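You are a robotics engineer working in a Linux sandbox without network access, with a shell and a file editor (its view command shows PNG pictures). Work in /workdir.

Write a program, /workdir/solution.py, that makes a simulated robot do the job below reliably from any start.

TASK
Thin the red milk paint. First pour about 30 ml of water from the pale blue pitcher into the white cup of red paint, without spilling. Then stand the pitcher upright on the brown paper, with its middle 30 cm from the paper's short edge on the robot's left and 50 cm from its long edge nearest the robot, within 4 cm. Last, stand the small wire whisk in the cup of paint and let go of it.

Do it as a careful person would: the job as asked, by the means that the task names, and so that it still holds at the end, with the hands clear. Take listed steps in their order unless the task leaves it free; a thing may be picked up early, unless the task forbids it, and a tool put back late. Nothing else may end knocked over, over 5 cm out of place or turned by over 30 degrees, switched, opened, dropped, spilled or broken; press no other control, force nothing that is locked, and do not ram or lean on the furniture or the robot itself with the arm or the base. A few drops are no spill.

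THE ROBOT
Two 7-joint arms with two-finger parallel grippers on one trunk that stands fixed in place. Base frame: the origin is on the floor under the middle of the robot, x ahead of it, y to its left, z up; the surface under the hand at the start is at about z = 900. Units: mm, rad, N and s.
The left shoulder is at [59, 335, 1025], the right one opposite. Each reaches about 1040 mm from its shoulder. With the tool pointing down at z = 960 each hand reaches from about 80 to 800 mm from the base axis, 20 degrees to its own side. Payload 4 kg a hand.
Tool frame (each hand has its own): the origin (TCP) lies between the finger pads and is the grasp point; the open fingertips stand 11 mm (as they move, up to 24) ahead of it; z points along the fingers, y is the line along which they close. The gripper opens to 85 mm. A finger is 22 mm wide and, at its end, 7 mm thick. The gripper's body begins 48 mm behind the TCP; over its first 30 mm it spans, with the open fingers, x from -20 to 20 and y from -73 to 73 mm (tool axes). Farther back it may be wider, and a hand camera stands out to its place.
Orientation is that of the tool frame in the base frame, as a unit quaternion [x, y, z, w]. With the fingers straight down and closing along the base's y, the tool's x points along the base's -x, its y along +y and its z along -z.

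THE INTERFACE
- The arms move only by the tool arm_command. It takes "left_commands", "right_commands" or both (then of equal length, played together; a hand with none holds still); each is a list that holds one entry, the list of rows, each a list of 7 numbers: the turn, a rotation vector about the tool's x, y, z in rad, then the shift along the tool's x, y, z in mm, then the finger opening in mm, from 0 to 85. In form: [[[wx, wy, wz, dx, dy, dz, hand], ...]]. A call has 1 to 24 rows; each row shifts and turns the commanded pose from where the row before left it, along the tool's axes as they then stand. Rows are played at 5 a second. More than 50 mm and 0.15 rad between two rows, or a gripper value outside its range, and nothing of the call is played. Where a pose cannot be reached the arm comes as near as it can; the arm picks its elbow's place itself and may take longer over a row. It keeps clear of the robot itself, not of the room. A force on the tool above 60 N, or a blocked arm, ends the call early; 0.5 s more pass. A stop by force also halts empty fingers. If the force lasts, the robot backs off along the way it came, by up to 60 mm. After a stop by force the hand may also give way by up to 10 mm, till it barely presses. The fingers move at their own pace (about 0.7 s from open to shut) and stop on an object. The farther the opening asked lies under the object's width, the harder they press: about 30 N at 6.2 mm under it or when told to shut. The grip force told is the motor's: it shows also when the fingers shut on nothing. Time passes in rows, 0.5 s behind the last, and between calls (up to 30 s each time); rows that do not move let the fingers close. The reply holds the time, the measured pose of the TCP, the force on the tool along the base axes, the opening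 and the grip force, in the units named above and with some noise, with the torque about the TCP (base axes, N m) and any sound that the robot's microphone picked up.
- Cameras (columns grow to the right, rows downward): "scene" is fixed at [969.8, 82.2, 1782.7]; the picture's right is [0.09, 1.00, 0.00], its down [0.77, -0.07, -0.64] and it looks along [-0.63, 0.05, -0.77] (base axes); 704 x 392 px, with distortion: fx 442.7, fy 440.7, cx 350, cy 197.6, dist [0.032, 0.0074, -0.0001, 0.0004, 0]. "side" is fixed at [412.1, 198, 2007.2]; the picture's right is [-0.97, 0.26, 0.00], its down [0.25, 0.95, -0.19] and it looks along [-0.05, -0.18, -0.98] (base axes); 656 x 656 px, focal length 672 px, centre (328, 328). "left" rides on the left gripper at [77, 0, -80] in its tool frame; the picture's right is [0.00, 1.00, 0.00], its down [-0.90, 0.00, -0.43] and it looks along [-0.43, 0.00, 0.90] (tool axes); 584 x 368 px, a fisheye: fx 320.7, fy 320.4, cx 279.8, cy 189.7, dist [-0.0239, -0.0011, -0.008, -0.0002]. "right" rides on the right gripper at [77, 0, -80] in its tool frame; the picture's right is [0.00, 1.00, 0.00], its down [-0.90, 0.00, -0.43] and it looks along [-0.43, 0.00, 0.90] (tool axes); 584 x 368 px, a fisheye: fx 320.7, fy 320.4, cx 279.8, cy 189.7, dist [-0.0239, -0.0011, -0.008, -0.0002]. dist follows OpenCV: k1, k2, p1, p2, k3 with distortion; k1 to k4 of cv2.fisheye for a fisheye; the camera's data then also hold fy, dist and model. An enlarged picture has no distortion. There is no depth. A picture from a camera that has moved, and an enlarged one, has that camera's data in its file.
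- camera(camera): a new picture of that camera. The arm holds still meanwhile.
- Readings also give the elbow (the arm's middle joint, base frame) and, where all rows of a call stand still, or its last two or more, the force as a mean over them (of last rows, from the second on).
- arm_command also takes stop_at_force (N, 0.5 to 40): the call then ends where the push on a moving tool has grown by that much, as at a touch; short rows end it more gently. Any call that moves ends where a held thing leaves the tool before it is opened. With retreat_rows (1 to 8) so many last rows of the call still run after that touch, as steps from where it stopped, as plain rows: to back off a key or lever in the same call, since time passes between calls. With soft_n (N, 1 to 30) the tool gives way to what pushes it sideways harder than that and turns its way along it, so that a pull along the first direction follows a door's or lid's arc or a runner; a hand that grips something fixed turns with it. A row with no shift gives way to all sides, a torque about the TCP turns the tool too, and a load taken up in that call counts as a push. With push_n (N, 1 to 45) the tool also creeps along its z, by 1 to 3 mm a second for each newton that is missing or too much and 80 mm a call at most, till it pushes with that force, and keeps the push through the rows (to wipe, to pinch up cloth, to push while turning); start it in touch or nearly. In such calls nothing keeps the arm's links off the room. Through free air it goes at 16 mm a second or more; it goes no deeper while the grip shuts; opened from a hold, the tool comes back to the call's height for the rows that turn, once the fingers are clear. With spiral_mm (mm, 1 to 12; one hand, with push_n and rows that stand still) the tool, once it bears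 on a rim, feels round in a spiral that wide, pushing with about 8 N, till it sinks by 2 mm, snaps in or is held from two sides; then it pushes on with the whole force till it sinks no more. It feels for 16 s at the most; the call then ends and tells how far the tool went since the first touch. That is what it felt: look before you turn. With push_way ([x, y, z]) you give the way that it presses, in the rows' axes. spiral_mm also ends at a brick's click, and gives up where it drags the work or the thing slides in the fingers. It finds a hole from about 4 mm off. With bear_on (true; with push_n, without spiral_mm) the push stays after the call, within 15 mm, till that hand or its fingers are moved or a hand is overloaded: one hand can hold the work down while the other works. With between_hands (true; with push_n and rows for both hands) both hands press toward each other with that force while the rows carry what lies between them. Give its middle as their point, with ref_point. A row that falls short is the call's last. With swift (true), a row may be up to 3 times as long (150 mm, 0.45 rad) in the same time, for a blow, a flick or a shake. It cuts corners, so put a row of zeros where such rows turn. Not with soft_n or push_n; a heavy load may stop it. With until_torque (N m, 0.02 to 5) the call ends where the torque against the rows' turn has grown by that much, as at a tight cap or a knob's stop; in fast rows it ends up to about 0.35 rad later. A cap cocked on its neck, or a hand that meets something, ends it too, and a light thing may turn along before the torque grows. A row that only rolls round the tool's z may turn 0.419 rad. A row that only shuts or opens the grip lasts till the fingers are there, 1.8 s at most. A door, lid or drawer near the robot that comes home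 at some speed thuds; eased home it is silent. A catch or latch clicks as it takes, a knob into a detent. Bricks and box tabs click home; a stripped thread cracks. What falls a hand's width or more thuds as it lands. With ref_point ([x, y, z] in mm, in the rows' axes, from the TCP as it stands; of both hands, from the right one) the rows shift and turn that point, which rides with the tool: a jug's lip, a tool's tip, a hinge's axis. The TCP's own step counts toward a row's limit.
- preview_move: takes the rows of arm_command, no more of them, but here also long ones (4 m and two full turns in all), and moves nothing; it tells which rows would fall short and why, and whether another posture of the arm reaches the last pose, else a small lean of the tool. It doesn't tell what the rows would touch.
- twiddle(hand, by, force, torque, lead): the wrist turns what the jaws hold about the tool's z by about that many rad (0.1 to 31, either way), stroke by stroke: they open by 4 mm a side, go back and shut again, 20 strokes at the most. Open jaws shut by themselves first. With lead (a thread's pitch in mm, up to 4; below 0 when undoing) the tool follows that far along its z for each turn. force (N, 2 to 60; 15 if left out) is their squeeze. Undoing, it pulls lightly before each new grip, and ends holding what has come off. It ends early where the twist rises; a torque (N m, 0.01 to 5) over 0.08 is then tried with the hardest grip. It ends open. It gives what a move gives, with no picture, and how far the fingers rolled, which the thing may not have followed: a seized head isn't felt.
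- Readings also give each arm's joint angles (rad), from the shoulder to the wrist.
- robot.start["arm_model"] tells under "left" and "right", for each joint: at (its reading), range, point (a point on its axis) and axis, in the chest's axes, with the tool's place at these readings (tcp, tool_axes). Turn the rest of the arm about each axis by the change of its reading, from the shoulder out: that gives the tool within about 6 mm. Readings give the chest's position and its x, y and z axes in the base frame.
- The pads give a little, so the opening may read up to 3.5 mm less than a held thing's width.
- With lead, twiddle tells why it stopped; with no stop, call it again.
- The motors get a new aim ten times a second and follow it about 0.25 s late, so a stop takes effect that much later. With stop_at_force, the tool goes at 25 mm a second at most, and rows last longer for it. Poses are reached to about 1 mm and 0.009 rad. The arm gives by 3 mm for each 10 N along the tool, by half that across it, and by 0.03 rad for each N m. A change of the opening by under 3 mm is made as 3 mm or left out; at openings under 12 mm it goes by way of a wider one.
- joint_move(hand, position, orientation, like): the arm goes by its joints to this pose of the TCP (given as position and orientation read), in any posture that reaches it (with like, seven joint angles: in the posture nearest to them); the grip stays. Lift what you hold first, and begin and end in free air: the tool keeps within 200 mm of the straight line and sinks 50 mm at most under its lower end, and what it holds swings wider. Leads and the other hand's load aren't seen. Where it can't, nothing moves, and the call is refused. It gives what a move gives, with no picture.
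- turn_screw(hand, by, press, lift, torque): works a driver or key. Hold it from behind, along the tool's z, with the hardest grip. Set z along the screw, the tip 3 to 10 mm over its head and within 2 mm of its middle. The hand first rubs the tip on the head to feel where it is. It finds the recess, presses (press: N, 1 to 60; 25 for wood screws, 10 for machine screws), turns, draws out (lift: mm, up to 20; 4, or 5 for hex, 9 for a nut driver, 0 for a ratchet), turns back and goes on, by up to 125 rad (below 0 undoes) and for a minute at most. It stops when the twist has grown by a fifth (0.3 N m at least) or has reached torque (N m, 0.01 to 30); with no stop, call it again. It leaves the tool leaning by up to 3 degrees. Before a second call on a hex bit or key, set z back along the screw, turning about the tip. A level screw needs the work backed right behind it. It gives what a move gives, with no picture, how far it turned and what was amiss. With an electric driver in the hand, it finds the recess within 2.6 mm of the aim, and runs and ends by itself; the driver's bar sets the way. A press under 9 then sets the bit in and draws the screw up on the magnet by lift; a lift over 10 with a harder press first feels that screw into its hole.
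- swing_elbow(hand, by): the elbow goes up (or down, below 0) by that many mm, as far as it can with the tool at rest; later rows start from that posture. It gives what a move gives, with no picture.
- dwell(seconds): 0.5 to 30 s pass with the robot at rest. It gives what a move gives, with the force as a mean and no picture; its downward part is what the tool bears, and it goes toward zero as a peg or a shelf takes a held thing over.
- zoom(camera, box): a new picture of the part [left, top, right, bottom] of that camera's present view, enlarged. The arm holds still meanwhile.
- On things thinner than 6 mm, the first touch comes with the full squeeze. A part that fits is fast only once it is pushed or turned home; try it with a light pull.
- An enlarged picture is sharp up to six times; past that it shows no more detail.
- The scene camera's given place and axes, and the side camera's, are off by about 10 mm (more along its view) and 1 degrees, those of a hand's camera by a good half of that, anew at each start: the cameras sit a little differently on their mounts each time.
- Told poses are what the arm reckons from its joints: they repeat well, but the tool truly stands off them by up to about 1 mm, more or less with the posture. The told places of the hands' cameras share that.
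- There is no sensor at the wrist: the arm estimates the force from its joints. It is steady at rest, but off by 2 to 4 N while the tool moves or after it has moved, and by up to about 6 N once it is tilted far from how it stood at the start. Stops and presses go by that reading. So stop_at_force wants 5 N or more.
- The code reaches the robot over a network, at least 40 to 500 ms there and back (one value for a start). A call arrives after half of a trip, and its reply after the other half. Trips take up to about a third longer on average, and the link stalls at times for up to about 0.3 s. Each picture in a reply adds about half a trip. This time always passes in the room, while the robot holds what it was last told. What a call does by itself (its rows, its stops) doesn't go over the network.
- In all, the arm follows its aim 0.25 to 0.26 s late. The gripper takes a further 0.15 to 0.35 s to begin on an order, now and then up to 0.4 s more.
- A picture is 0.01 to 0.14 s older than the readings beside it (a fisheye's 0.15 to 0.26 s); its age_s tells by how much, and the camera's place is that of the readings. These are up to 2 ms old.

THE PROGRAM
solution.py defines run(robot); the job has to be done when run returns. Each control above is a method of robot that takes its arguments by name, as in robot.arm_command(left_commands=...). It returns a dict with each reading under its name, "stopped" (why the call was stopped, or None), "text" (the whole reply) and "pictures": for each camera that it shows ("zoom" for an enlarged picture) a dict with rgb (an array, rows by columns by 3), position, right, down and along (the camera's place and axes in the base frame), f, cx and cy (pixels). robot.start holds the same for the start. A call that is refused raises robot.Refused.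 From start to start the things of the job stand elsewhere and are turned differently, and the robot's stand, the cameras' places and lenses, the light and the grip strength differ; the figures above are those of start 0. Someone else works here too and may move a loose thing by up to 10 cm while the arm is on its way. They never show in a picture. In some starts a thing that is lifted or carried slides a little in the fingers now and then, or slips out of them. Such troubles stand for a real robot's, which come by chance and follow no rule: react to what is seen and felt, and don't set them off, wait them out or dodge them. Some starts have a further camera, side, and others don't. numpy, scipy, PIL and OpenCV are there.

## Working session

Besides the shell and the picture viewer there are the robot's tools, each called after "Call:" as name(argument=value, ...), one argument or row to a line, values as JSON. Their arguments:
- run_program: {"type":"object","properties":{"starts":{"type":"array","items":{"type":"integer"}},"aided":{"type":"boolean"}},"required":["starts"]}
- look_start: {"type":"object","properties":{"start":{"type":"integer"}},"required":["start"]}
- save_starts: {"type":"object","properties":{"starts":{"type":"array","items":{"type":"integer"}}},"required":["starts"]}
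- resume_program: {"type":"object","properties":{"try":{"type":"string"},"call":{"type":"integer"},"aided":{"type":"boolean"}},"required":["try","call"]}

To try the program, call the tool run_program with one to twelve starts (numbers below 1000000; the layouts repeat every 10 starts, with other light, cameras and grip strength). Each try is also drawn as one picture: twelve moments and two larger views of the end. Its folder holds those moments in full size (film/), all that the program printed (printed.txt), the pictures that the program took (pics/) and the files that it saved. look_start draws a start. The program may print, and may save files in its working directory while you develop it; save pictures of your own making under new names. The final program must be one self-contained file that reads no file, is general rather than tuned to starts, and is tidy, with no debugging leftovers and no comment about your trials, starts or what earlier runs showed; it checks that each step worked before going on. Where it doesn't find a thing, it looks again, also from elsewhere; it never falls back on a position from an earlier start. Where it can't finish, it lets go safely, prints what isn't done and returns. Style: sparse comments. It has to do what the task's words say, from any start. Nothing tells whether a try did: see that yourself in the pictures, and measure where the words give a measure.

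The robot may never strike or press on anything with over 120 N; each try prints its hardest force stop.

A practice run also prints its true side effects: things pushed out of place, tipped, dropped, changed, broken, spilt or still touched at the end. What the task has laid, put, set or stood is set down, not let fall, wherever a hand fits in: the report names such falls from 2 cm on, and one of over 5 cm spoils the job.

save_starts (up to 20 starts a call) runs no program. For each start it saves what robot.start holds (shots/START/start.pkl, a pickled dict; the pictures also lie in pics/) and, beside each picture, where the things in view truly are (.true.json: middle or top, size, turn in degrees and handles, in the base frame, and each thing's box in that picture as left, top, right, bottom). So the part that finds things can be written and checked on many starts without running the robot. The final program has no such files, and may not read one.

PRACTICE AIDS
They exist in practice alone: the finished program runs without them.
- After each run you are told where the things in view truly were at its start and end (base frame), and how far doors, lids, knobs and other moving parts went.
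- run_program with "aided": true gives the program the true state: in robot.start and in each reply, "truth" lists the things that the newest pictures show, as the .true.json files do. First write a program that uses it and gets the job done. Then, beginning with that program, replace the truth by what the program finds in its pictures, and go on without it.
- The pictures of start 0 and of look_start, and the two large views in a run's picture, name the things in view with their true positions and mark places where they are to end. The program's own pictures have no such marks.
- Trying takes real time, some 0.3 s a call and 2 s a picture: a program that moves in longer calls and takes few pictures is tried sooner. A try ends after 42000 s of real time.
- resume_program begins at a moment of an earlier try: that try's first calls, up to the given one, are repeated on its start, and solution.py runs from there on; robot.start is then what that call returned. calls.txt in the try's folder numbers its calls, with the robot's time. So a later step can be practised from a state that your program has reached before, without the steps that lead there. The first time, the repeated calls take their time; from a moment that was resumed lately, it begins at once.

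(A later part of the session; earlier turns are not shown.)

```bash
cd /workdir; cat src/e_job.py
```

```text
# ---------------------------------------------------------------- the job

# Where the hand cameras go to see the table: hand, camera place, point looked at, roll in degrees.
STATIONS = [("right", (400, -40, 1300), (380, -170), 110), ("right", (300, -200, 1350), (280, -170), 130),
            ("right", (370, -200, 1360), (420, -160), 180), ("right", (400, -400, 1310), (400, -200), -110),
            ("right", (430, -620, 1250), (450, -380), -110),
            ("left", (420, 450, 1310), (480, 270), 110), ("left", (400, 230, 1360), (520, 230), 180),
            ("left", (400, 70, 1300), (480, 260), -110), ("left", (300, 400, 1350), (450, 400), 180)]
PRESS_N = 17.0
ML_PER_MM, ML_PER_DEGREE = 6.9, 12.0


class Gauge:
    """Tells by the paint's edge on the cup's far wall how much has come into the cup."""

    def __init__(self, body, hand, cup, bearing):
        self.body, self.hand, self.cup = body, hand, cup
        self.facing = bearing + np.pi + rad(np.arange(-45, 46, 9.0))
        wall = place_of(cup) + 48 * heading(self.facing)
        self.box = body.look(hand).box_round(np.r_[wall + 22 * UP, wall + 64 * UP], 15)
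        view = body.zoom(hand, self.box)
        rough = np.median(paint_levels(view, cup, self.facing, np.full(len(wall), 22.0), 40))
        self.base = paint_levels(view, cup, self.facing, np.full(len(wall), rough - 5), 10)

    def read(self):
        """Millilitres, and whether the edge is calm enough to trust."""
        rise = paint_levels(self.body.zoom(self.hand, self.box), self.cup, self.facing, self.base - 4, 17) - self.base
        middle = np.median(rise)
        return middle * ML_PER_MM, middle > -0.6 and np.median(np.abs(rise - middle)) < 0.9


class Job:
    def __init__(self, robot):
        self.body = Body(robot)
        self.fixed = Room(180.0)
        self.at, self.stand = {}, None
        self.worker, self.holder = HANDS
        self.held = self.grip = self.hold = self.unloaded = None
        self.poured = 0.0

    # ------------------------------------------------------------ getting about

    def room(self, hand, *left_out):
        """What this hand has to keep off; without a hand, neither arm is in it."""
        room = self.fixed.beside(self.body.frame, np.full(len(self.body.frame), 48))
        if hand:
            room = room.beside(self.body.balls(other(hand)), BALL_RADII)
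        for name in self.at.keys() - {self.held, *left_out}:
            room = room.including(name, self.at[name])
        return room

    def travel(self, hand, ways):
        """Goes by the joints to the entry posture of the best way that can be got to; gives that way, or None."""
        body, arm, room = self.body, self.body.arms[hand], self.room(hand)
        t = np.linspace(0, 1, 10)[:, None, None]
        ways = Ways(ways, cost=ways.cost + 0.04 * norm(ways.entry - body.joints(hand))).best(8)
        for k, goal in enumerate(ways.entry):
            start = body.joints(hand)
            vias = (start + goal) / 2 + arm.rng.normal(size=(80, 7)) * np.linspace(0, 0.7, 80)[:, None]
            vias = np.clip(vias, arm.low + 0.1, arm.high - 0.1)
            balls = arm.balls(np.r_[start + t * (vias - start), vias + t * (goal - vias)].reshape(-1, 7))
            gaps = np.minimum(arm.own_gap(balls), room.gap(balls[:, 3:], BALL_RADII[3:]) - 10).reshape(20, -1)
            need = np.minimum(30, np.minimum(gaps[0, 0] + 6 * np.arange(20), gaps[-1, 0] + 6 * np.arange(20)[::-1]) - 3)
            clear = np.flatnonzero((gaps >= need[:, None]).all(0))
            if len(clear):
                via = vias[clear[0]]
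                if clear[0] == 0 and body.jump(hand, goal) or all(
                        body.jump(hand, q) for q in ((start + via) / 2, via, (via + goal) / 2, goal)):
                    return ways(k)
        return None

    def visit(self, hand, poses):
        arm = self.body.arms[hand]
        q, _ = arm.postures(poses, self.body.joints(hand), max(8, 72 // len(poses)))
        return self.travel(hand, Ways(entry=q, ease=ease_of(arm, q, self.room(hand), 85), cost=np.zeros(len(q)))) is not None

    def rest(self, hand):
        place = [300, 1.25 * self.body.arms[hand].shoulder[1], TABLE + 340]
        return self.visit(hand, pose(place, about("z", rad(np.arange(0, 360, 45.0))) @ about("y", np.pi)))

    def move(self, hand, waypoints, step, **options):
        stopped = self.body.follow(hand, waypoints, step, **options)
        self.check_grip()
        if stopped:
            raise Again(f"the {hand} arm stopped: {stopped}")

    def withdraw(self, hand, by):
        tool = self.body.tool(hand) @ pose([0, 0, -by])
        self.body.follow(hand, [tool, shifted(tool, 40 * UP)], 12)

    # ------------------------------------------------------------ looking

    def look_from(self, hand, eye, target, rolls):
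        poses = camera_poses(np.array(eye, float), np.r_[target[:2], TABLE], rad(rolls))
        return [self.body.look(hand)] if self.visit(hand, poses) else []

    def look_over_table(self, hands, shift=(0, 0, 0)):
        views = []
        for hand in hands:
            self.body.set_fingers(hand, 0)
            for _, eye, target, roll in (station for station in STATIONS if station[0] == hand):
                views += self.look_from(hand, np.add(eye, shift), target, roll + np.array([-12, 0, 12]))
            self.rest(hand)
        return views

    def survey(self):
        views = []
        for shift in ((0, 0, 0), (70, 40, -20), (-50, -50, 30)):
            views += self.look_over_table(HANDS, shift)
            calibrate(views, self.body.mount_error)
            found = {name: find(views) for name, find in FIND.items()}
            self.at, self.stand = {name: T for name, T in found.items() if T is not None}, find_stand(views)
            if len(self.at) == len(found) and self.stand is not None:
                break
        missing = [name for name in ("pitcher", "cup") if name not in self.at] + ["paper"] * (self.stand is None)
        if missing:
            raise Trouble("did not find the " + ", the ".join(missing))
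        self.fixed = Room(height_map(views, self.at))
        if place_of(self.at["pitcher"])[1] < place_of(self.at["cup"])[1]:
            self.holder, self.worker = HANDS

    def search(self, hand, name, near):
        """Looks for a thing round a place, and then over the whole table."""
        shoulder = self.body.arms[hand].shoulder * [1, 1, 0]
        out = (near - shoulder) * [1, 1, 0]
        eyes = shoulder + min(norm(out), 440) * heading(np.arctan2(out[1], out[0]) + np.array([-0.3, 0, 0.3])) + (TABLE + 400) * UP
        self.body.set_fingers(hand, 0)
        views = [view for eye in eyes for view in self.look_from(hand, eye, near, np.arange(0, 360, 30.0))]
        T = FIND[name](views) if views else None
        if T is None:
            T = FIND[name](self.look_over_table([h for h in HANDS if self.hold is None or h != self.holder]))
        if T is None:
            raise Trouble(f"did not find the {name}")
        self.at[name] = T

    def confirm(self, hand, name):
        """A last look before a touch; small errors are taken up, and a thing that has been moved is sought anew."""
        before = self.at[name]
        T = REFIND[name]([self.body.look(hand)], before)
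        if T is None or norm(place_of(T) - place_of(before)) > 12:
            self.withdraw(hand, 40)
            self.body.shift(hand, 50 * UP, 20)
            self.search(hand, name, place_of(before))
            raise Again(f"the {name} was not where it had been seen")
        self.at[name] = T

    # ------------------------------------------------------------ holding the cup

    def rated_holds(self, jug):
        """Ways to hold the cup, rated by the room they leave for pouring from this pitcher and for the whisk."""
        body, cup, arm, holder = self.body, self.at["cup"], self.body.arms[self.worker], self.body.arms[self.holder]
        near = body.joints(self.worker)
        if self.hold is None:
            ways = holds(holder, body.joints(self.holder), cup, self.room(None, "cup", "pitcher").including("pitcher", jug))
        else:
            ways = Ways(q=body.joints(self.holder)[None], bearing=self.hold.bearing[None], ease=np.ones(1), cost=np.zeros(1))
        room = self.room(None, "pitcher")
        options = pours(arm, grasps(arm, near, "pitcher", jug, room), jug, cup, self.room(None, "pitcher", "cup"))
        options = options.best(200, np.c_[options.index, wrap(options.yaw) * 8, options.postures[:, -1, [2, 4]] > 0])
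        ways = leaving_room(ways, holder, arm, "pitcher", options)
        return self.rated_for_whisk(ways).best(8)

    def rated_for_whisk(self, ways):
        if "whisk" not in self.at:
            return ways
        arm, room = self.body.arms[self.worker], self.room(None, "pitcher", "whisk")
        options = dips(arm, grasps(arm, self.body.joints(self.worker), "whisk", self.at["whisk"], room), self.at["whisk"], self.at["cup"], room)
        options = options.best(150, np.c_[options.index, options.handle * 8, options.roll * 2])
        return leaving_room(ways, self.body.arms[self.holder], arm, "whisk", options)

    def hold_cup(self, ways):
        """The light cup is held down by its rim while things go into it."""
        body, hand = self.body, self.holder
        if body.opening(hand) < 80:
            body.set_fingers(hand, 85)
        way = self.travel(hand, ways)
        if way is None:
            raise Again("found no way to the cup")
        self.move(hand, [way.ready], 25)
        self.confirm(hand, "cup")
        self.move(hand, [shifted(pressing(self.at["cup"], way.bearing, way.pitch), 24 * UP)], 15)
        self.confirm(hand, "cup")
        self.hold = way
        self.move(hand, [shifted(pressing(self.at["cup"], way.bearing, way.pitch), 5 * UP)], 6)
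        body.wait(0.5)
        self.unloaded = body.force(hand)[2]
        self.press()

    def press(self):
        for _ in range(16):
            if self.body.force(self.holder)[2] - self.unloaded > PRESS_N:
                return
            self.body.shift(self.holder, -1.5 * UP, 2)
        self.free_cup()
        self.search(self.holder, "cup", place_of(self.at["cup"]))
        raise Again("did not feel the cup")

    def keep_pressing(self):
        if self.body.force(self.holder)[2] - self.unloaded < PRESS_N - 4:
            self.press()

    def free_cup(self):
        if self.hold is not None:
            bearing, self.hold = self.hold.bearing, None
            self.body.shift(self.holder, 14 * UP, 1)
            tool = self.body.tool(self.holder)
            self.body.follow(self.holder, [shifted(tool, 8 * UP + 45 * heading(bearing)), shifted(tool, 90 * UP + 70 * heading(bearing))], 10)

    # ------------------------------------------------------------ taking and carrying

    def grasps_of(self, name):
        hand = self.worker
        if self.held == name:
            return Ways(q=self.body.joints(hand)[None], grip=self.grip[None], ease=np.ones(1), cost=np.zeros(1))
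        return grasps(self.body.arms[hand], self.body.joints(hand), name, self.at[name], self.room(hand, name))

    def pose_of(self, name):
        return self.body.tool(self.worker) @ inv(self.grip) if self.held == name else self.at[name]

    def planned(self, name, plan):
        """Takes the thing, if it is not yet in the hand, in a way that suits the plan; gives the best way on from there."""
        if self.held != name:
            ways = plan(self.grasps_of(name), self.pose_of(name))
            self.take(name, ways.best(20, ways.entry * 3))
        ways = plan(self.grasps_of(name), self.pose_of(name)).best(1)
        if not len(ways.ease):
            self.put_back()
            raise Again(f"found no way on with the {name}")
        return ways(0)

    def take(self, name, ways):
        body, hand, sizes = self.body, self.worker, GRIPS[name]
        way = self.travel(hand, ways)
        if way is None:
            raise Again(f"found no way to the {name}")
        body.set_fingers(hand, sizes.open)
        for back in (sizes.back, 50):
            self.move(hand, [self.at[name] @ way.grip @ pose([0, 0, -back])], 20)
            self.confirm(hand, name)
        goal = self.at[name] @ way.grip
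        body.follow(hand, [goal], 5, stop_at_force=9)
        if norm(place_of(body.tool(hand)) - place_of(goal)) < 6:
            body.set_fingers(hand, sizes.held + 12)
            body.set_fingers(hand, 0)
            self.held, self.grip = name, inv(self.at[name]) @ body.tool(hand)
            self.move(hand, [shifted(body.tool(hand), 22 * UP)], 5)
        if self.held is None:
            self.lost(name, place_of(self.at[name]))
        if name == "pitcher":
            self.level_jug()

    def check_grip(self):
        if self.held and abs(self.body.opening(self.worker) - GRIPS[self.held].held) > 0.15 * GRIPS[self.held].held + 3:
            self.lost(self.held, place_of(self.pose_of(self.held)))

    def lost(self, name, near):
        """Lets what the hand has missed or lost come to rest, and looks for it."""
        self.held = None
        self.at[name] = pose(np.r_[near[:2], place_of(self.at[name])[2]], axes_of(self.at[name]))
        self.body.wait(1)
        self.body.set_fingers(self.worker, GRIPS[name].open)
        self.withdraw(self.worker, 80)
        self.body.wait(4)
        self.search(self.worker, name, near)
        raise Again(f"the {name} is not in the hand")

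    def see_grip(self, *hands):
        """Finds how the pitcher hangs in the fingers."""
        tool, shape = self.body.tool(self.worker), [carry(inv(self.grip), part) for part in JUG]
        T, share = fit_shape([self.body.look(hand) for hand in hands], "blue", shape, tool, [4, 2, 5, 0.06, 0.15, 0.06])
        if share > 0.4:
            self.grip = self.grip @ inv(T) @ tool

    def level_jug(self):
        upright = shifted(self.at["pitcher"], CARRY_HEIGHT * UP)
        for _ in range(3):
            self.see_grip(self.worker)
            slant = norm(turn_between(self.pose_of("pitcher"), upright))
            self.move(self.worker, [upright @ self.grip], 6, turn=0.04)
            if slant < rad(3):
                break

    def carry_jug(self, route):
        """In stages, with a look at the grip after each."""
        for stage in np.array_split(route, 3):
            self.move(self.worker, stage @ self.grip, 22, turn=0.08, ease=True)
            self.see_grip(self.worker)

    def set_down(self, T):
        """Lowers what is held till the table takes it, and lets go."""
        body, hand, name = self.body, self.worker, self.held
        self.move(hand, [shifted(T, 8 * UP) @ self.grip], 6, turn=0.04)
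        body.follow(hand, [shifted(T, -14 * UP) @ self.grip], 2, stop_at_force=8)
        self.held, self.at[name] = None, T
        body.set_fingers(hand, GRIPS[name].held + 10)
        body.set_fingers(hand, GRIPS[name].open)

    def put_jug(self, way):
        self.carry_jug(way.route[1:])
        self.set_down(way.path[-2])
        self.body.follow(self.worker, [self.body.tool(self.worker) @ pose([0, 0, -80])], 10)
        self.confirm(self.worker, "pitcher")
        self.withdraw(self.worker, 10)

    def placing_at(self, spot):
        return lambda ways, jug: placings(self.body.arms[self.worker], ways, jug, spot, self.room(self.worker, "pitcher"))

    def spare_spot(self, near):
        """A free place on the paper for the pitcher, other than its stand."""
        spots = self.stand + np.stack(combinations(np.arange(-300, 81, 20.0), np.arange(-300, 221, 20.0), 0), -1)
        free = self.room(self.worker, "pitcher").gap(spots[:, None] + 110 * UP, np.zeros(1)) > 108
        return spots[(norm(spots - near) + 1e3 * ~free + 1e3 * (norm(spots - self.stand) < 130)).argmin()]

    def put_back(self):
        if self.held == "pitcher":
            ways = self.placing_at(self.spare_spot(place_of(self.pose_of("pitcher"))))(self.grasps_of("pitcher"), self.pose_of("pitcher")).best(1)
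            if len(ways.ease):
                return self.put_jug(ways(0))
        if self.held:
            T = self.at[self.held]
            self.move(self.worker, [shifted(self.body.tool(self.worker), 70 * UP), shifted(T, 90 * UP) @ self.grip], 15, turn=0.06)
            self.set_down(T)
            self.withdraw(self.worker, 80)

    def turn_jug(self, merit):
        """Stands the pitcher another way round, if that makes for a much better pour."""
        plan = self.placing_at(self.spare_spot(self.stand + [-90, 150, 0]))
        ways = plan(self.grasps_of("pitcher"), self.at["pitcher"])
        ends = ways.best(7, wrap(angles_of(ways.path[:, -2])[0]) / rad(60))
        merits = [self.rated_holds(T).merit.max(initial=-9) + 0.3 * own for T, own in zip(ends.path[:, -2], ends.merit)]
        if max(merits, default=-9) > merit + 0.5:
            yaw = angles_of(ends.path[np.argmax(merits), -2])[0]

            def turned(ways, jug):
                ways = plan(ways, jug)
                return ways(np.abs(wrap(angles_of(ways.path[:, -2])[0] - yaw)) < rad(10))

            self.put_jug(self.planned("pitcher", turned))
            return True
        return False

    # ------------------------------------------------------------ the three steps

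    def pour(self):
        body, arm = self.body, self.body.arms[self.worker]
        if self.held is None:
            ways = self.rated_holds(self.at["pitcher"])
            merit = ways.merit.max(initial=-9)
            if merit < -0.1 and self.turn_jug(merit):
                ways = self.rated_holds(self.at["pitcher"])
            if self.hold is None:
                if body.tool(self.worker)[2, 3] < TABLE + 300:
                    self.rest(self.worker)
                self.hold_cup(ways)
        way = self.planned("pitcher", lambda ways, jug: pours(arm, ways, jug, self.at["cup"], self.room(self.worker, "pitcher", "cup")))
        self.carry_jug(way.route[1:])
        self.keep_pressing()
        self.meter(way.yaw)

    def tip(self, yaw, start, end, speed):
        path = pouring(self.at["cup"], yaw, np.linspace(start, end, 5)) @ self.grip
        self.move(self.worker, path[1:], 15, turn=speed, start=path[0])
        return end

    def aim(self, yaw, tilt):
        self.see_grip(self.worker, self.holder)
        self.move(self.worker, [pouring(self.at["cup"], yaw, tilt) @ self.grip], 5, turn=0.02)

    def meter(self, yaw):
        """Tilts in small steps till the paint rises, then by what is still missing."""
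        tilt, onset, before = FIRST_TILT, None, self.poured
        self.aim(yaw, tilt)
        gauge = Gauge(self.body, self.holder, self.at["cup"], self.hold.bearing)
        try:
            while self.poured < POUR_ML - 4:
                step = 0.8 if onset is None else np.clip((POUR_ML - self.poured) / ML_PER_DEGREE, 0.4, 1.4)
                if tilt > MOST_TILT + rad(12):
                    raise Trouble("the pitcher gives no more water")
                tilt = self.tip(yaw, tilt, tilt + rad(step), 0.03)
                if onset is not None:
                    self.body.wait(1.5)
                added, calm = gauge.read()
                if onset is None and (added > 2 or not calm):
                    self.body.wait(2)
                    added, calm = gauge.read()
                    onset = tilt if added > 3 or not calm else None
                if onset is not None:
                    self.poured = before + added if calm else max(self.poured, before + 12) + step * ML_PER_DEGREE
        finally:
            if self.held:
                tilt = self.tip(yaw, tilt, max(tilt - rad(13), FIRST_TILT), 0.06)
                self.body.wait(2)
                self.tip(yaw, tilt, FIRST_TILT, 0.04)

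    def stand_jug(self):
        self.put_jug(self.planned("pitcher", self.placing_at(self.stand)))
        if norm(carry(self.at["pitcher"], JUG_MIDDLE[None])[0] - self.stand) > 15:
            raise Again("the pitcher stands off its place")

    def stand_whisk(self):
        body, hand, arm = self.body, self.worker, self.body.arms[self.worker]
        if "whisk" not in self.at:
            self.search(hand, "whisk", place_of(self.at["cup"]))

        def plan(ways, whisk):
            ways = dips(arm, ways, whisk, self.at["cup"], self.room(hand, "whisk"))
            return ways(handle_clears(ways.handle, self.hold.bearing))

        if self.held is None and (self.hold is None or not (plan(self.grasps_of("whisk"), self.at["whisk"]).ease > 0).any()):
            self.free_cup()
            self.rest(hand)
            self.hold_cup(self.rated_for_whisk(holds(body.arms[self.holder], body.joints(self.holder), self.at["cup"], self.room(None, "cup"))))
        way = self.planned("whisk", plan)
        self.move(hand, way.route[:-1] @ self.grip, 22)
        self.keep_pressing()
        self.move(hand, way.route[-1:] @ self.grip, 6)
        self.held = None
        del self.at["whisk"]
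        body.set_fingers(hand, 25)
        self.withdraw(hand, 70)
        body.wait(2)
        _, share = fit_shape([body.look(hand)], "red", WHISK_HANDLE, way.route[-1], [8, 12, 8, 0, 0.15, 0.15])
        if share < 0.3:
            self.search(hand, "whisk", place_of(self.at["cup"]))
            raise Again("the whisk did not stay in the cup")

    def clear_off(self):
        self.put_back()
        self.rest(self.worker)
        self.free_cup()
        self.rest(self.holder)


def attempt(step, tries=5):
    for left in range(tries - 1, -1, -1):
        try:
            return step()
        except Again as why:
            if not left:
                raise
            print(f"Trying again: {why}.")


def run(robot):
    job = Job(robot)
    steps = {"find the things": job.survey, "pour the water": job.pour,
             "stand the pitcher on its place": job.stand_jug, "stand the whisk in the cup": job.stand_whisk}
    try:
        for name, step in list(steps.items()):
            attempt(step)
            del steps[name]
    except (Trouble, robot.Refused) as why:
        print(f"Stopped: {why}. Not done: {'; '.join(steps)}.")
    try:
        attempt(job.clear_off, 2)
    except (Trouble, robot.Refused) as why:
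        print(f"Could not clear the hands: {why}.")
    if not steps:
        print(f"Done, with about {job.poured:.0f} ml poured.")
```

```bash
cd /workdir; cat src/b_view.py src/c1_calib.py src/c2_colour.py
```

```text
# ---------------------------------------------------------------- pictures

class View:
    """A picture with its camera; a hand camera's pose is corrected by its mount error."""

    def __init__(self, picture, camera, mount_error=np.zeros(6), tool=None, opening=0.0):
        self.rgb = np.ascontiguousarray(picture["rgb"]).astype(np.float32)
        self.camera, self.mount_error, self.tool, self.opening = camera, mount_error, tool, opening
        self.told = pose(picture["position"], np.array([picture[k] for k in ("right", "down", "along")], float).T)
        self.focal = np.array([picture["f"], picture.get("fy", picture["f"])], float)
        self.centre = np.array([picture["cx"], picture["cy"]], float) - 0.5
        self.model, self.dist = picture.get("model"), picture.get("dist")
        self.size = np.array(self.rgb.shape[1::-1])
        self.cache = {}

    def pose(self, error=None):
        error = self.mount_error if error is None else error
        if self.tool is None:
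            return self.told
        axes = axes_of(self.tool)
        return pose(place_of(self.told) + axes @ error[:3], rotation(axes @ error[3:]) @ axes_of(self.told))

    @property
    def eye(self):
        return place_of(self.pose())

    def project(self, points):
        T = self.pose()
        local = (points - place_of(T)) @ axes_of(T)
        xy, z = local[..., :2], local[..., 2:]
        if self.model == "fisheye":
            angle = np.minimum(np.arctan2(norm(xy)[..., None], z), 1.35)
            xy = unit(xy) * angle * np.polyval(np.r_[self.dist[::-1], 1], angle ** 2)
        else:
            xy = xy / np.maximum(z, 1e-3)
            if self.model == "radial":
                k1, k2, _, _, k3 = self.dist
                xy = xy * np.polyval([k3, k2, k1, 1], np.minimum(norm(xy)[..., None] ** 2, 2))
        return xy * self.focal + self.centre

    def rays(self, pixels):
        xy = (np.asarray(pixels, float) - self.centre) / self.focal
        seen = norm(xy)[..., None]
        r = seen
        if self.model:
            terms = np.r_[self.dist[::-1], 1] if self.model == "fisheye" else [self.dist[4], self.dist[1], self.dist[0], 1]
            for _ in range(8):
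                r = seen / np.polyval(terms, np.minimum(r ** 2, 2))
        angle = r if self.model == "fisheye" else np.arctan(r)
        return np.concatenate([unit(xy) * np.sin(angle), np.cos(angle)], -1) @ axes_of(self.pose()).T

    def on_plane(self, pixels, height):
        rays = self.rays(pixels)
        return self.eye + rays * (height - self.eye[2]) / np.minimum(rays[..., 2:], -1e-3)

    def sample(self, image, pixels, outside=0.0):
        flat = np.clip(pixels, -99, 9999).reshape(-1, 2).astype(np.float32)
        padded = np.resize(flat, (-(-len(flat) // 1024), 1024, 2))
        values = cv2.remap(image, padded, None, cv2.INTER_LINEAR, borderValue=(outside,) * 3)
        return values.reshape((-1,) + image.shape[2:])[:len(flat)].reshape(pixels.shape[:-1] + image.shape[2:])

    @property
    def free(self):
        """1 where the picture is not taken up by the hand's own fingers."""
        if "free" not in self.cache:
            mask = np.ones(self.rgb.shape[:2], np.float32)
            mask[[0, -1]], mask[:, [0, -1]] = 0, 0
            half = self.opening / 2
            boxes = [(15, half - 4, half + 15, -25, 28), (22, half - 6, half + 38, -60, -15), (24, -5, half, -60, -36)]
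            for x, y0, y1, z0, z1 in boxes if self.tool is not None else []:
                for side in (1, -1):
                    grid = np.meshgrid([-x, 0, x], side * np.linspace(y0, y1, 3), np.linspace(z0, z1, 3))
                    corners = self.project(carry(self.tool, np.stack(grid, -1).reshape(-1, 3)))
                    cv2.fillConvexPoly(mask, cv2.convexHull(np.clip(corners, -4000, 4000).astype(np.int32)), 0)
            self.cache["free"] = mask
        return self.cache["free"]

    def usable(self, pixels):
        return self.sample(self.free, pixels) > 0.99

    def box_round(self, points, margin=0.0):
        pixels = self.project(points)
        return np.r_[np.maximum(pixels.min(0) - margin, 0), np.minimum(pixels.max(0) + margin, self.size)]


def camera_poses(eye, target, rolls):
    """Tool poses that put the hand's camera at eye, looking at target."""
    along = unit(target - eye)
    right = unit(np.cross(along, [-1.0, 0, 0.3]))
    R = np.stack([right, np.cross(along, right), along], -1)
    return pose(eye, R[..., None, :, :] @ about("z", np.asarray(rolls, float))).reshape(-1, 4, 4) @ inv(CAMERA)



def table_grid(step, height=TABLE):
    x, y = np.meshgrid(np.arange(110, 930, step), np.arange(-560, 740, step), indexing="ij")
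    return np.stack([x, y, 0 * x + height], -1).astype(float)


def from_above(view, image, grid):
    """The image laid out on the grid, and where that is well seen."""
    pixels = view.project(grid)
    rays = grid - view.eye
    return view.sample(image, pixels), view.usable(pixels) & (norm(rays[..., :2]) < -1.3 * rays[..., 2])


def summit(scores):
    """The place of the highest score, between the cells."""
    i, j = np.unravel_index(scores.argmax(), scores.shape)
    if not (0 < i < len(scores) - 1 and 0 < j < scores.shape[1] - 1):
        return None
    lines = scores[i - 1:i + 2, j], scores[i, j - 1:j + 2]
    return np.array([i, j]) + [(a - c) / (2 * (a - 2 * b + c) - 1e-9) for a, b, c in lines]


def shared_marks(views, reach):
    """Marks on the table that two views show: the two views' numbers and the two places."""
    step, half = 2.0, 8
    grid = table_grid(step)
    maps, marks = [], []
    for view in views:
        image, seen = from_above(view, np.log(view.rgb[..., 1] + 12), grid)
        maps.append((cv2.GaussianBlur(image, (0, 0), 0.8), ndimage.minimum_filter(seen, 2 * half + 5, mode="constant")))
    for a, (image, seen) in enumerate(maps):
        corners = cv2.goodFeaturesToTrack(image, 200, 0.004, 7, mask=seen.astype(np.uint8), blockSize=7)
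        for j, i in np.reshape([] if corners is None else corners, (-1, 2)).astype(int):
            patch, r = image[i - half:i + half + 1, j - half:j + half + 1], half + reach
            for b, (second, also_seen) in enumerate(maps):
                window = second[max(i - r, 0):i + r + 1, max(j - r, 0):j + r + 1]
                if b == a or not also_seen[i, j] or window.size < (2 * r + 1) ** 2:
                    continue
                scores = cv2.matchTemplate(window, patch, cv2.TM_CCOEFF_NORMED)
                peak = summit(scores)
                if peak is not None and scores.max() > 0.88 and (scores > scores.max() - 0.04).sum() < 16:
                    marks.append([a, b, *grid[i, j], *(grid[i, j] + step * np.r_[peak - reach, 0])])
    marks = np.reshape(marks, (-1, 8))
    return marks[:, :2].astype(int), marks[:, 2:].reshape(-1, 2, 3)


def calibrate(views, mount_error):
    """Finds how the hand cameras sit on their mounts, so that all views agree about the table."""
    spread = np.tile([6, 6, 8, 0.012, 0.012, 0.012], 2)
    for reach, tolerance in ((14, 3.0), (4, 0.7)):
        pairs, places = shared_marks(views, reach)
        now = np.array([view.pose() for view in views])[pairs]
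        rays = np.einsum("npji,npj->npi", axes_of(now), places - place_of(now))
        along = unit((place_of(now[:, 0]) - place_of(now[:, 1]))[:, :2])

        def misfit(x):
            errors = dict(zip(HANDS, (x * spread).reshape(2, 6)))
            T = np.array([view.pose(errors[view.camera]) for view in views])[pairs]
            d = np.einsum("npij,npj->npi", axes_of(T), rays)
            hits = place_of(T) + d * (TABLE - place_of(T)[..., 2:]) / d[..., 2:]
            apart = (hits[:, 0] - hits[:, 1])[:, :2]
            across = apart[:, 0] * along[:, 1] - apart[:, 1] * along[:, 0]
            return np.r_[across / tolerance, (apart * along).sum(1) / tolerance, x]

        x = np.concatenate([mount_error[hand] for hand in HANDS]) / spread
        fit = optimize.least_squares(misfit, x, loss="cauchy")
        for hand, error in zip(HANDS, (fit.x * spread).reshape(2, 6)):
            mount_error[hand][:] = error
    return len(pairs), np.median(np.abs(fit.fun)) * tolerance


# ---------------------------------------------------------------- colours

def ramp(value, zero, one):
    return np.clip((value - zero) / (one - zero), 0, 1)


def tints(view):
    """Red over green, green over blue and brightness, as logarithms counted from the brown paper's."""
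    if "tints" not in view.cache:
        r, g, b = np.moveaxis(np.log(cv2.GaussianBlur(view.rgb, (0, 0), 0.7) + 5), -1, 0)
        image = np.dstack([r - g, g - b, g])
        pixels = view.project(table_grid(16.0)[6:-4, 4:-26].reshape(-1, 3))
        samples = view.sample(image, pixels[view.usable(pixels)])
        if len(samples) < 10:
            samples = image[::16, ::16].reshape(-1, 3)
        warmth = samples[:, 0] + samples[:, 1]
        samples = samples[warmth >= np.percentile(warmth, 20)]
        alike = norm(samples[:, None, :2] - samples[:, :2]) < 0.05
        view.cache["tints"] = np.moveaxis(image - np.median(samples[alike[alike.sum(1).argmax()]], 0), -1, 0)
    return view.cache["tints"]


def colour(view, name):
    """How much each pixel has of the named colour, from 0 to 1."""
    if name not in view.cache:
        u, v, light = tints(view)
        recipes = {
            "pale": lambda: ramp(u + v, -0.05, -0.3) * ramp(light, -1.3, -0.7),
            "blue": lambda: ramp(u, -0.04, -0.17) * ramp(v, 0.0, -0.08) * ramp(u - v, 0.16, 0.08) * ramp(light, -1.3, -0.7),
            "red": lambda: ramp(u - v, 0.15, 0.6),
            "paper": lambda: ramp(np.hypot(u, 0.8 * v), 0.12, 0.07) * ramp(light, -1.1, -0.8),
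        }
        view.cache[name] = recipes[name]().astype(np.float32)
    return view.cache[name]


def layer(views, name, grid):
    """The colour at each grid point, as the mean of the views that show the point."""
    total, count = 0.0, 0.0
    for view in views:
        pixels = view.project(grid)
        seen = view.usable(pixels)
        total, count = total + seen * view.sample(colour(view, name), pixels), count + seen
    return (total / np.maximum(count, 1)).astype(np.float32), count > 0


# ---------------------------------------------------------------- shapes, as lists of convex parts

def ring(radius, height):
    return radius * heading(np.arange(48) * np.pi / 24) + height * UP


def lathe(rings):
    return [np.r_[a, b] for a, b in zip(rings, rings[1:])]


def tube(points, width, thickness):
    """Rings along a curve in the xz plane."""
    across = np.cross(unit(np.gradient(points, axis=0)), [0, 1, 0])
    c, s, _ = heading(np.arange(12) * np.pi / 6).T[..., None]
    return [p + c * a * thickness / 2 + s * [0, width / 2, 0] for p, a in zip(points, across)]


def jug_rings():
    """The pitcher's frame: origin under the body's axis, x toward the spout."""
    rings = [ring(radius, height) for height, radius in [
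        (0, 42), (15, 56), (30, 63.7), (45, 66.6), (60, 66.6), (75, 64), (90, 58.8), (105, 53.4), (116, 48.5)]]
    angle, knots = np.abs(np.degrees(wrap(np.arange(48) * np.pi / 24))), [0, 7.5, 15, 30, 60, 90, 135, 180]
    rim = ring(1, 1) * np.interp(angle, knots, [72, 70.8, 67.3, 58.2, 53.6, 51.6, 54.5, 58.8])[:, None]
    rim[:, 2] = np.interp(angle, knots, [147, 146.5, 146.5, 143.5, 142.5, 141, 143.3, 145.5])
    return rings + [rings[-1] + (rim - rings[-1]) * [0.3, 0.3, 0.5], rim]


JUG_LIP = np.array([72, 0, 147.0])
JUG_MIDDLE = np.array([-12, 0, 0.0])
JUG_HANDLE = np.array([[-60, 0, 39], [-88, 0, 60], [-99, 0, 79], [-103, 0, 103], [-96, 0, 135], [-85, 0, 150], [-72, 0, 140],
                       [-52, 0, 125.0]])
JUG_BODY = lathe(jug_rings())
JUG_EAR = lathe(tube(JUG_HANDLE, 16, 13))
JUG = JUG_BODY + JUG_EAR
CUP_RIM, CUP_RADIUS = 75.0, 57.0
# The whisk's frame: origin in the middle of the handle, x toward the wires.
WHISK_HANDLE = lathe(tube(np.array([[-42, 0, 0], [42, 0, 0.0]]), 11, 11))
WHISK_HEAD = np.array([104.5, 0, 0])
SHAPES = {"pitcher": JUG, "cup": lathe([ring(46, 0), ring(60, CUP_RIM)]),
          "whisk": WHISK_HANDLE + lathe(tube(np.array([[42, 0, 0], [125, 0, 0.0]]), 34, 34))}


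def silhouette(view, T, shape):
    mask = np.zeros(view.rgb.shape[:2], np.uint8)
    for part in shape:
        corners = np.clip(view.project(carry(T, part)), -2000, 2000)
        cv2.fillConvexPoly(mask, cv2.convexHull(np.round(corners * 16).astype(np.int32)), 1, shift=4)
    return mask


def outline(view, T, shape):
    """Points of the shape on its outline in the view, and the outward directions in the picture."""
    hulls, points, normals = [], [], []
    for part in shape:
        pixels = view.project(carry(T, part))
        order = cv2.convexHull(pixels.astype(np.float32), returnPoints=False).ravel()
        for a, b in zip(order, np.roll(order, -1)):
            side = pixels[b] - pixels[a]
            t = (np.arange(min(int(norm(side) / 3) + 1, 30)) + 0.5) / min(int(norm(side) / 3) + 1, 30)
            points.append(part[a] + np.outer(t, part[b] - part[a]))
            normals.append(np.tile(unit([side[1], -side[0]]), (len(t), 1)))
    points, normals = np.concatenate(points), np.concatenate(normals)
    pixels = view.project(carry(T, points))
    mask = silhouette(view, T, shape).astype(np.float32)
    outer = (view.sample(mask, pixels + 1.8 * normals) < 0.1) & (view.sample(mask, pixels + 5 * normals) < 0.1)
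    return points[outer], normals[outer]


def edges_near(view, name, pixels, normals, reach):
    """How far out along each normal the colour ends, and how clearly."""
    steps = np.linspace(-1.5, 1.5, 37) * reach
    lines = pixels[:, None] + steps[:, None] * normals[:, None]
    profile = view.sample(colour(view, name), lines)
    fall = -ndimage.gaussian_filter1d(profile, 2.5, axis=1, order=1)[:, 6:-6] * 6.3
    fall *= np.exp(-0.3 * (steps[6:-6] / reach) ** 2)
    weights = np.maximum(fall - 0.7 * fall.max(1, keepdims=True), 1e-9)
    weights *= np.abs(np.arange(25) - fall.argmax(1)[:, None]) < 4
    return weights @ steps[6:-6] / weights.sum(1), fall.max(1) * view.usable(lines).all(1)


def fit_shape(views, name, shape, T, freedom, reaches=(14, 8, 4, 3)):
    """Moves the shape till its outline lies on the colour's edges; freedom is the likely error of the pose, in its
    own axes. Also gives the share of the visible outline that found an edge."""
    freedom, x = np.array(freedom, float), np.zeros(6)

    def moved(x):
        return T @ pose(x[:3] * freedom[:3], rotation(x[3:] * freedom[3:]))

    for reach in reaches:
        found, shown = [], 0
        for view in views:
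            points, normals = outline(view, moved(x), shape)
            pixels = view.project(carry(moved(x), points))
            scale = view.focal[0] / norm(place_of(T) - view.eye)
            out, clear = edges_near(view, name, pixels, normals, max(reach * scale, 3))
            good, shown = clear > 0.25, shown + view.usable(pixels).sum()
            found.append((view, points[good], normals[good], (pixels * normals).sum(1)[good] + out[good], max(scale, 0.8)))

        def misfit(x):
            return np.concatenate([((view.project(carry(moved(x), points)) * normals).sum(1) - at) / scale / (reach / 3)
                                   for view, points, normals, at, scale in found] + [x])

        fit = optimize.least_squares(misfit, x, loss="cauchy")
        x = fit.x
    return moved(x), (np.abs(fit.fun[:-6]) < 2.2).sum() / max(shown, 60)
```

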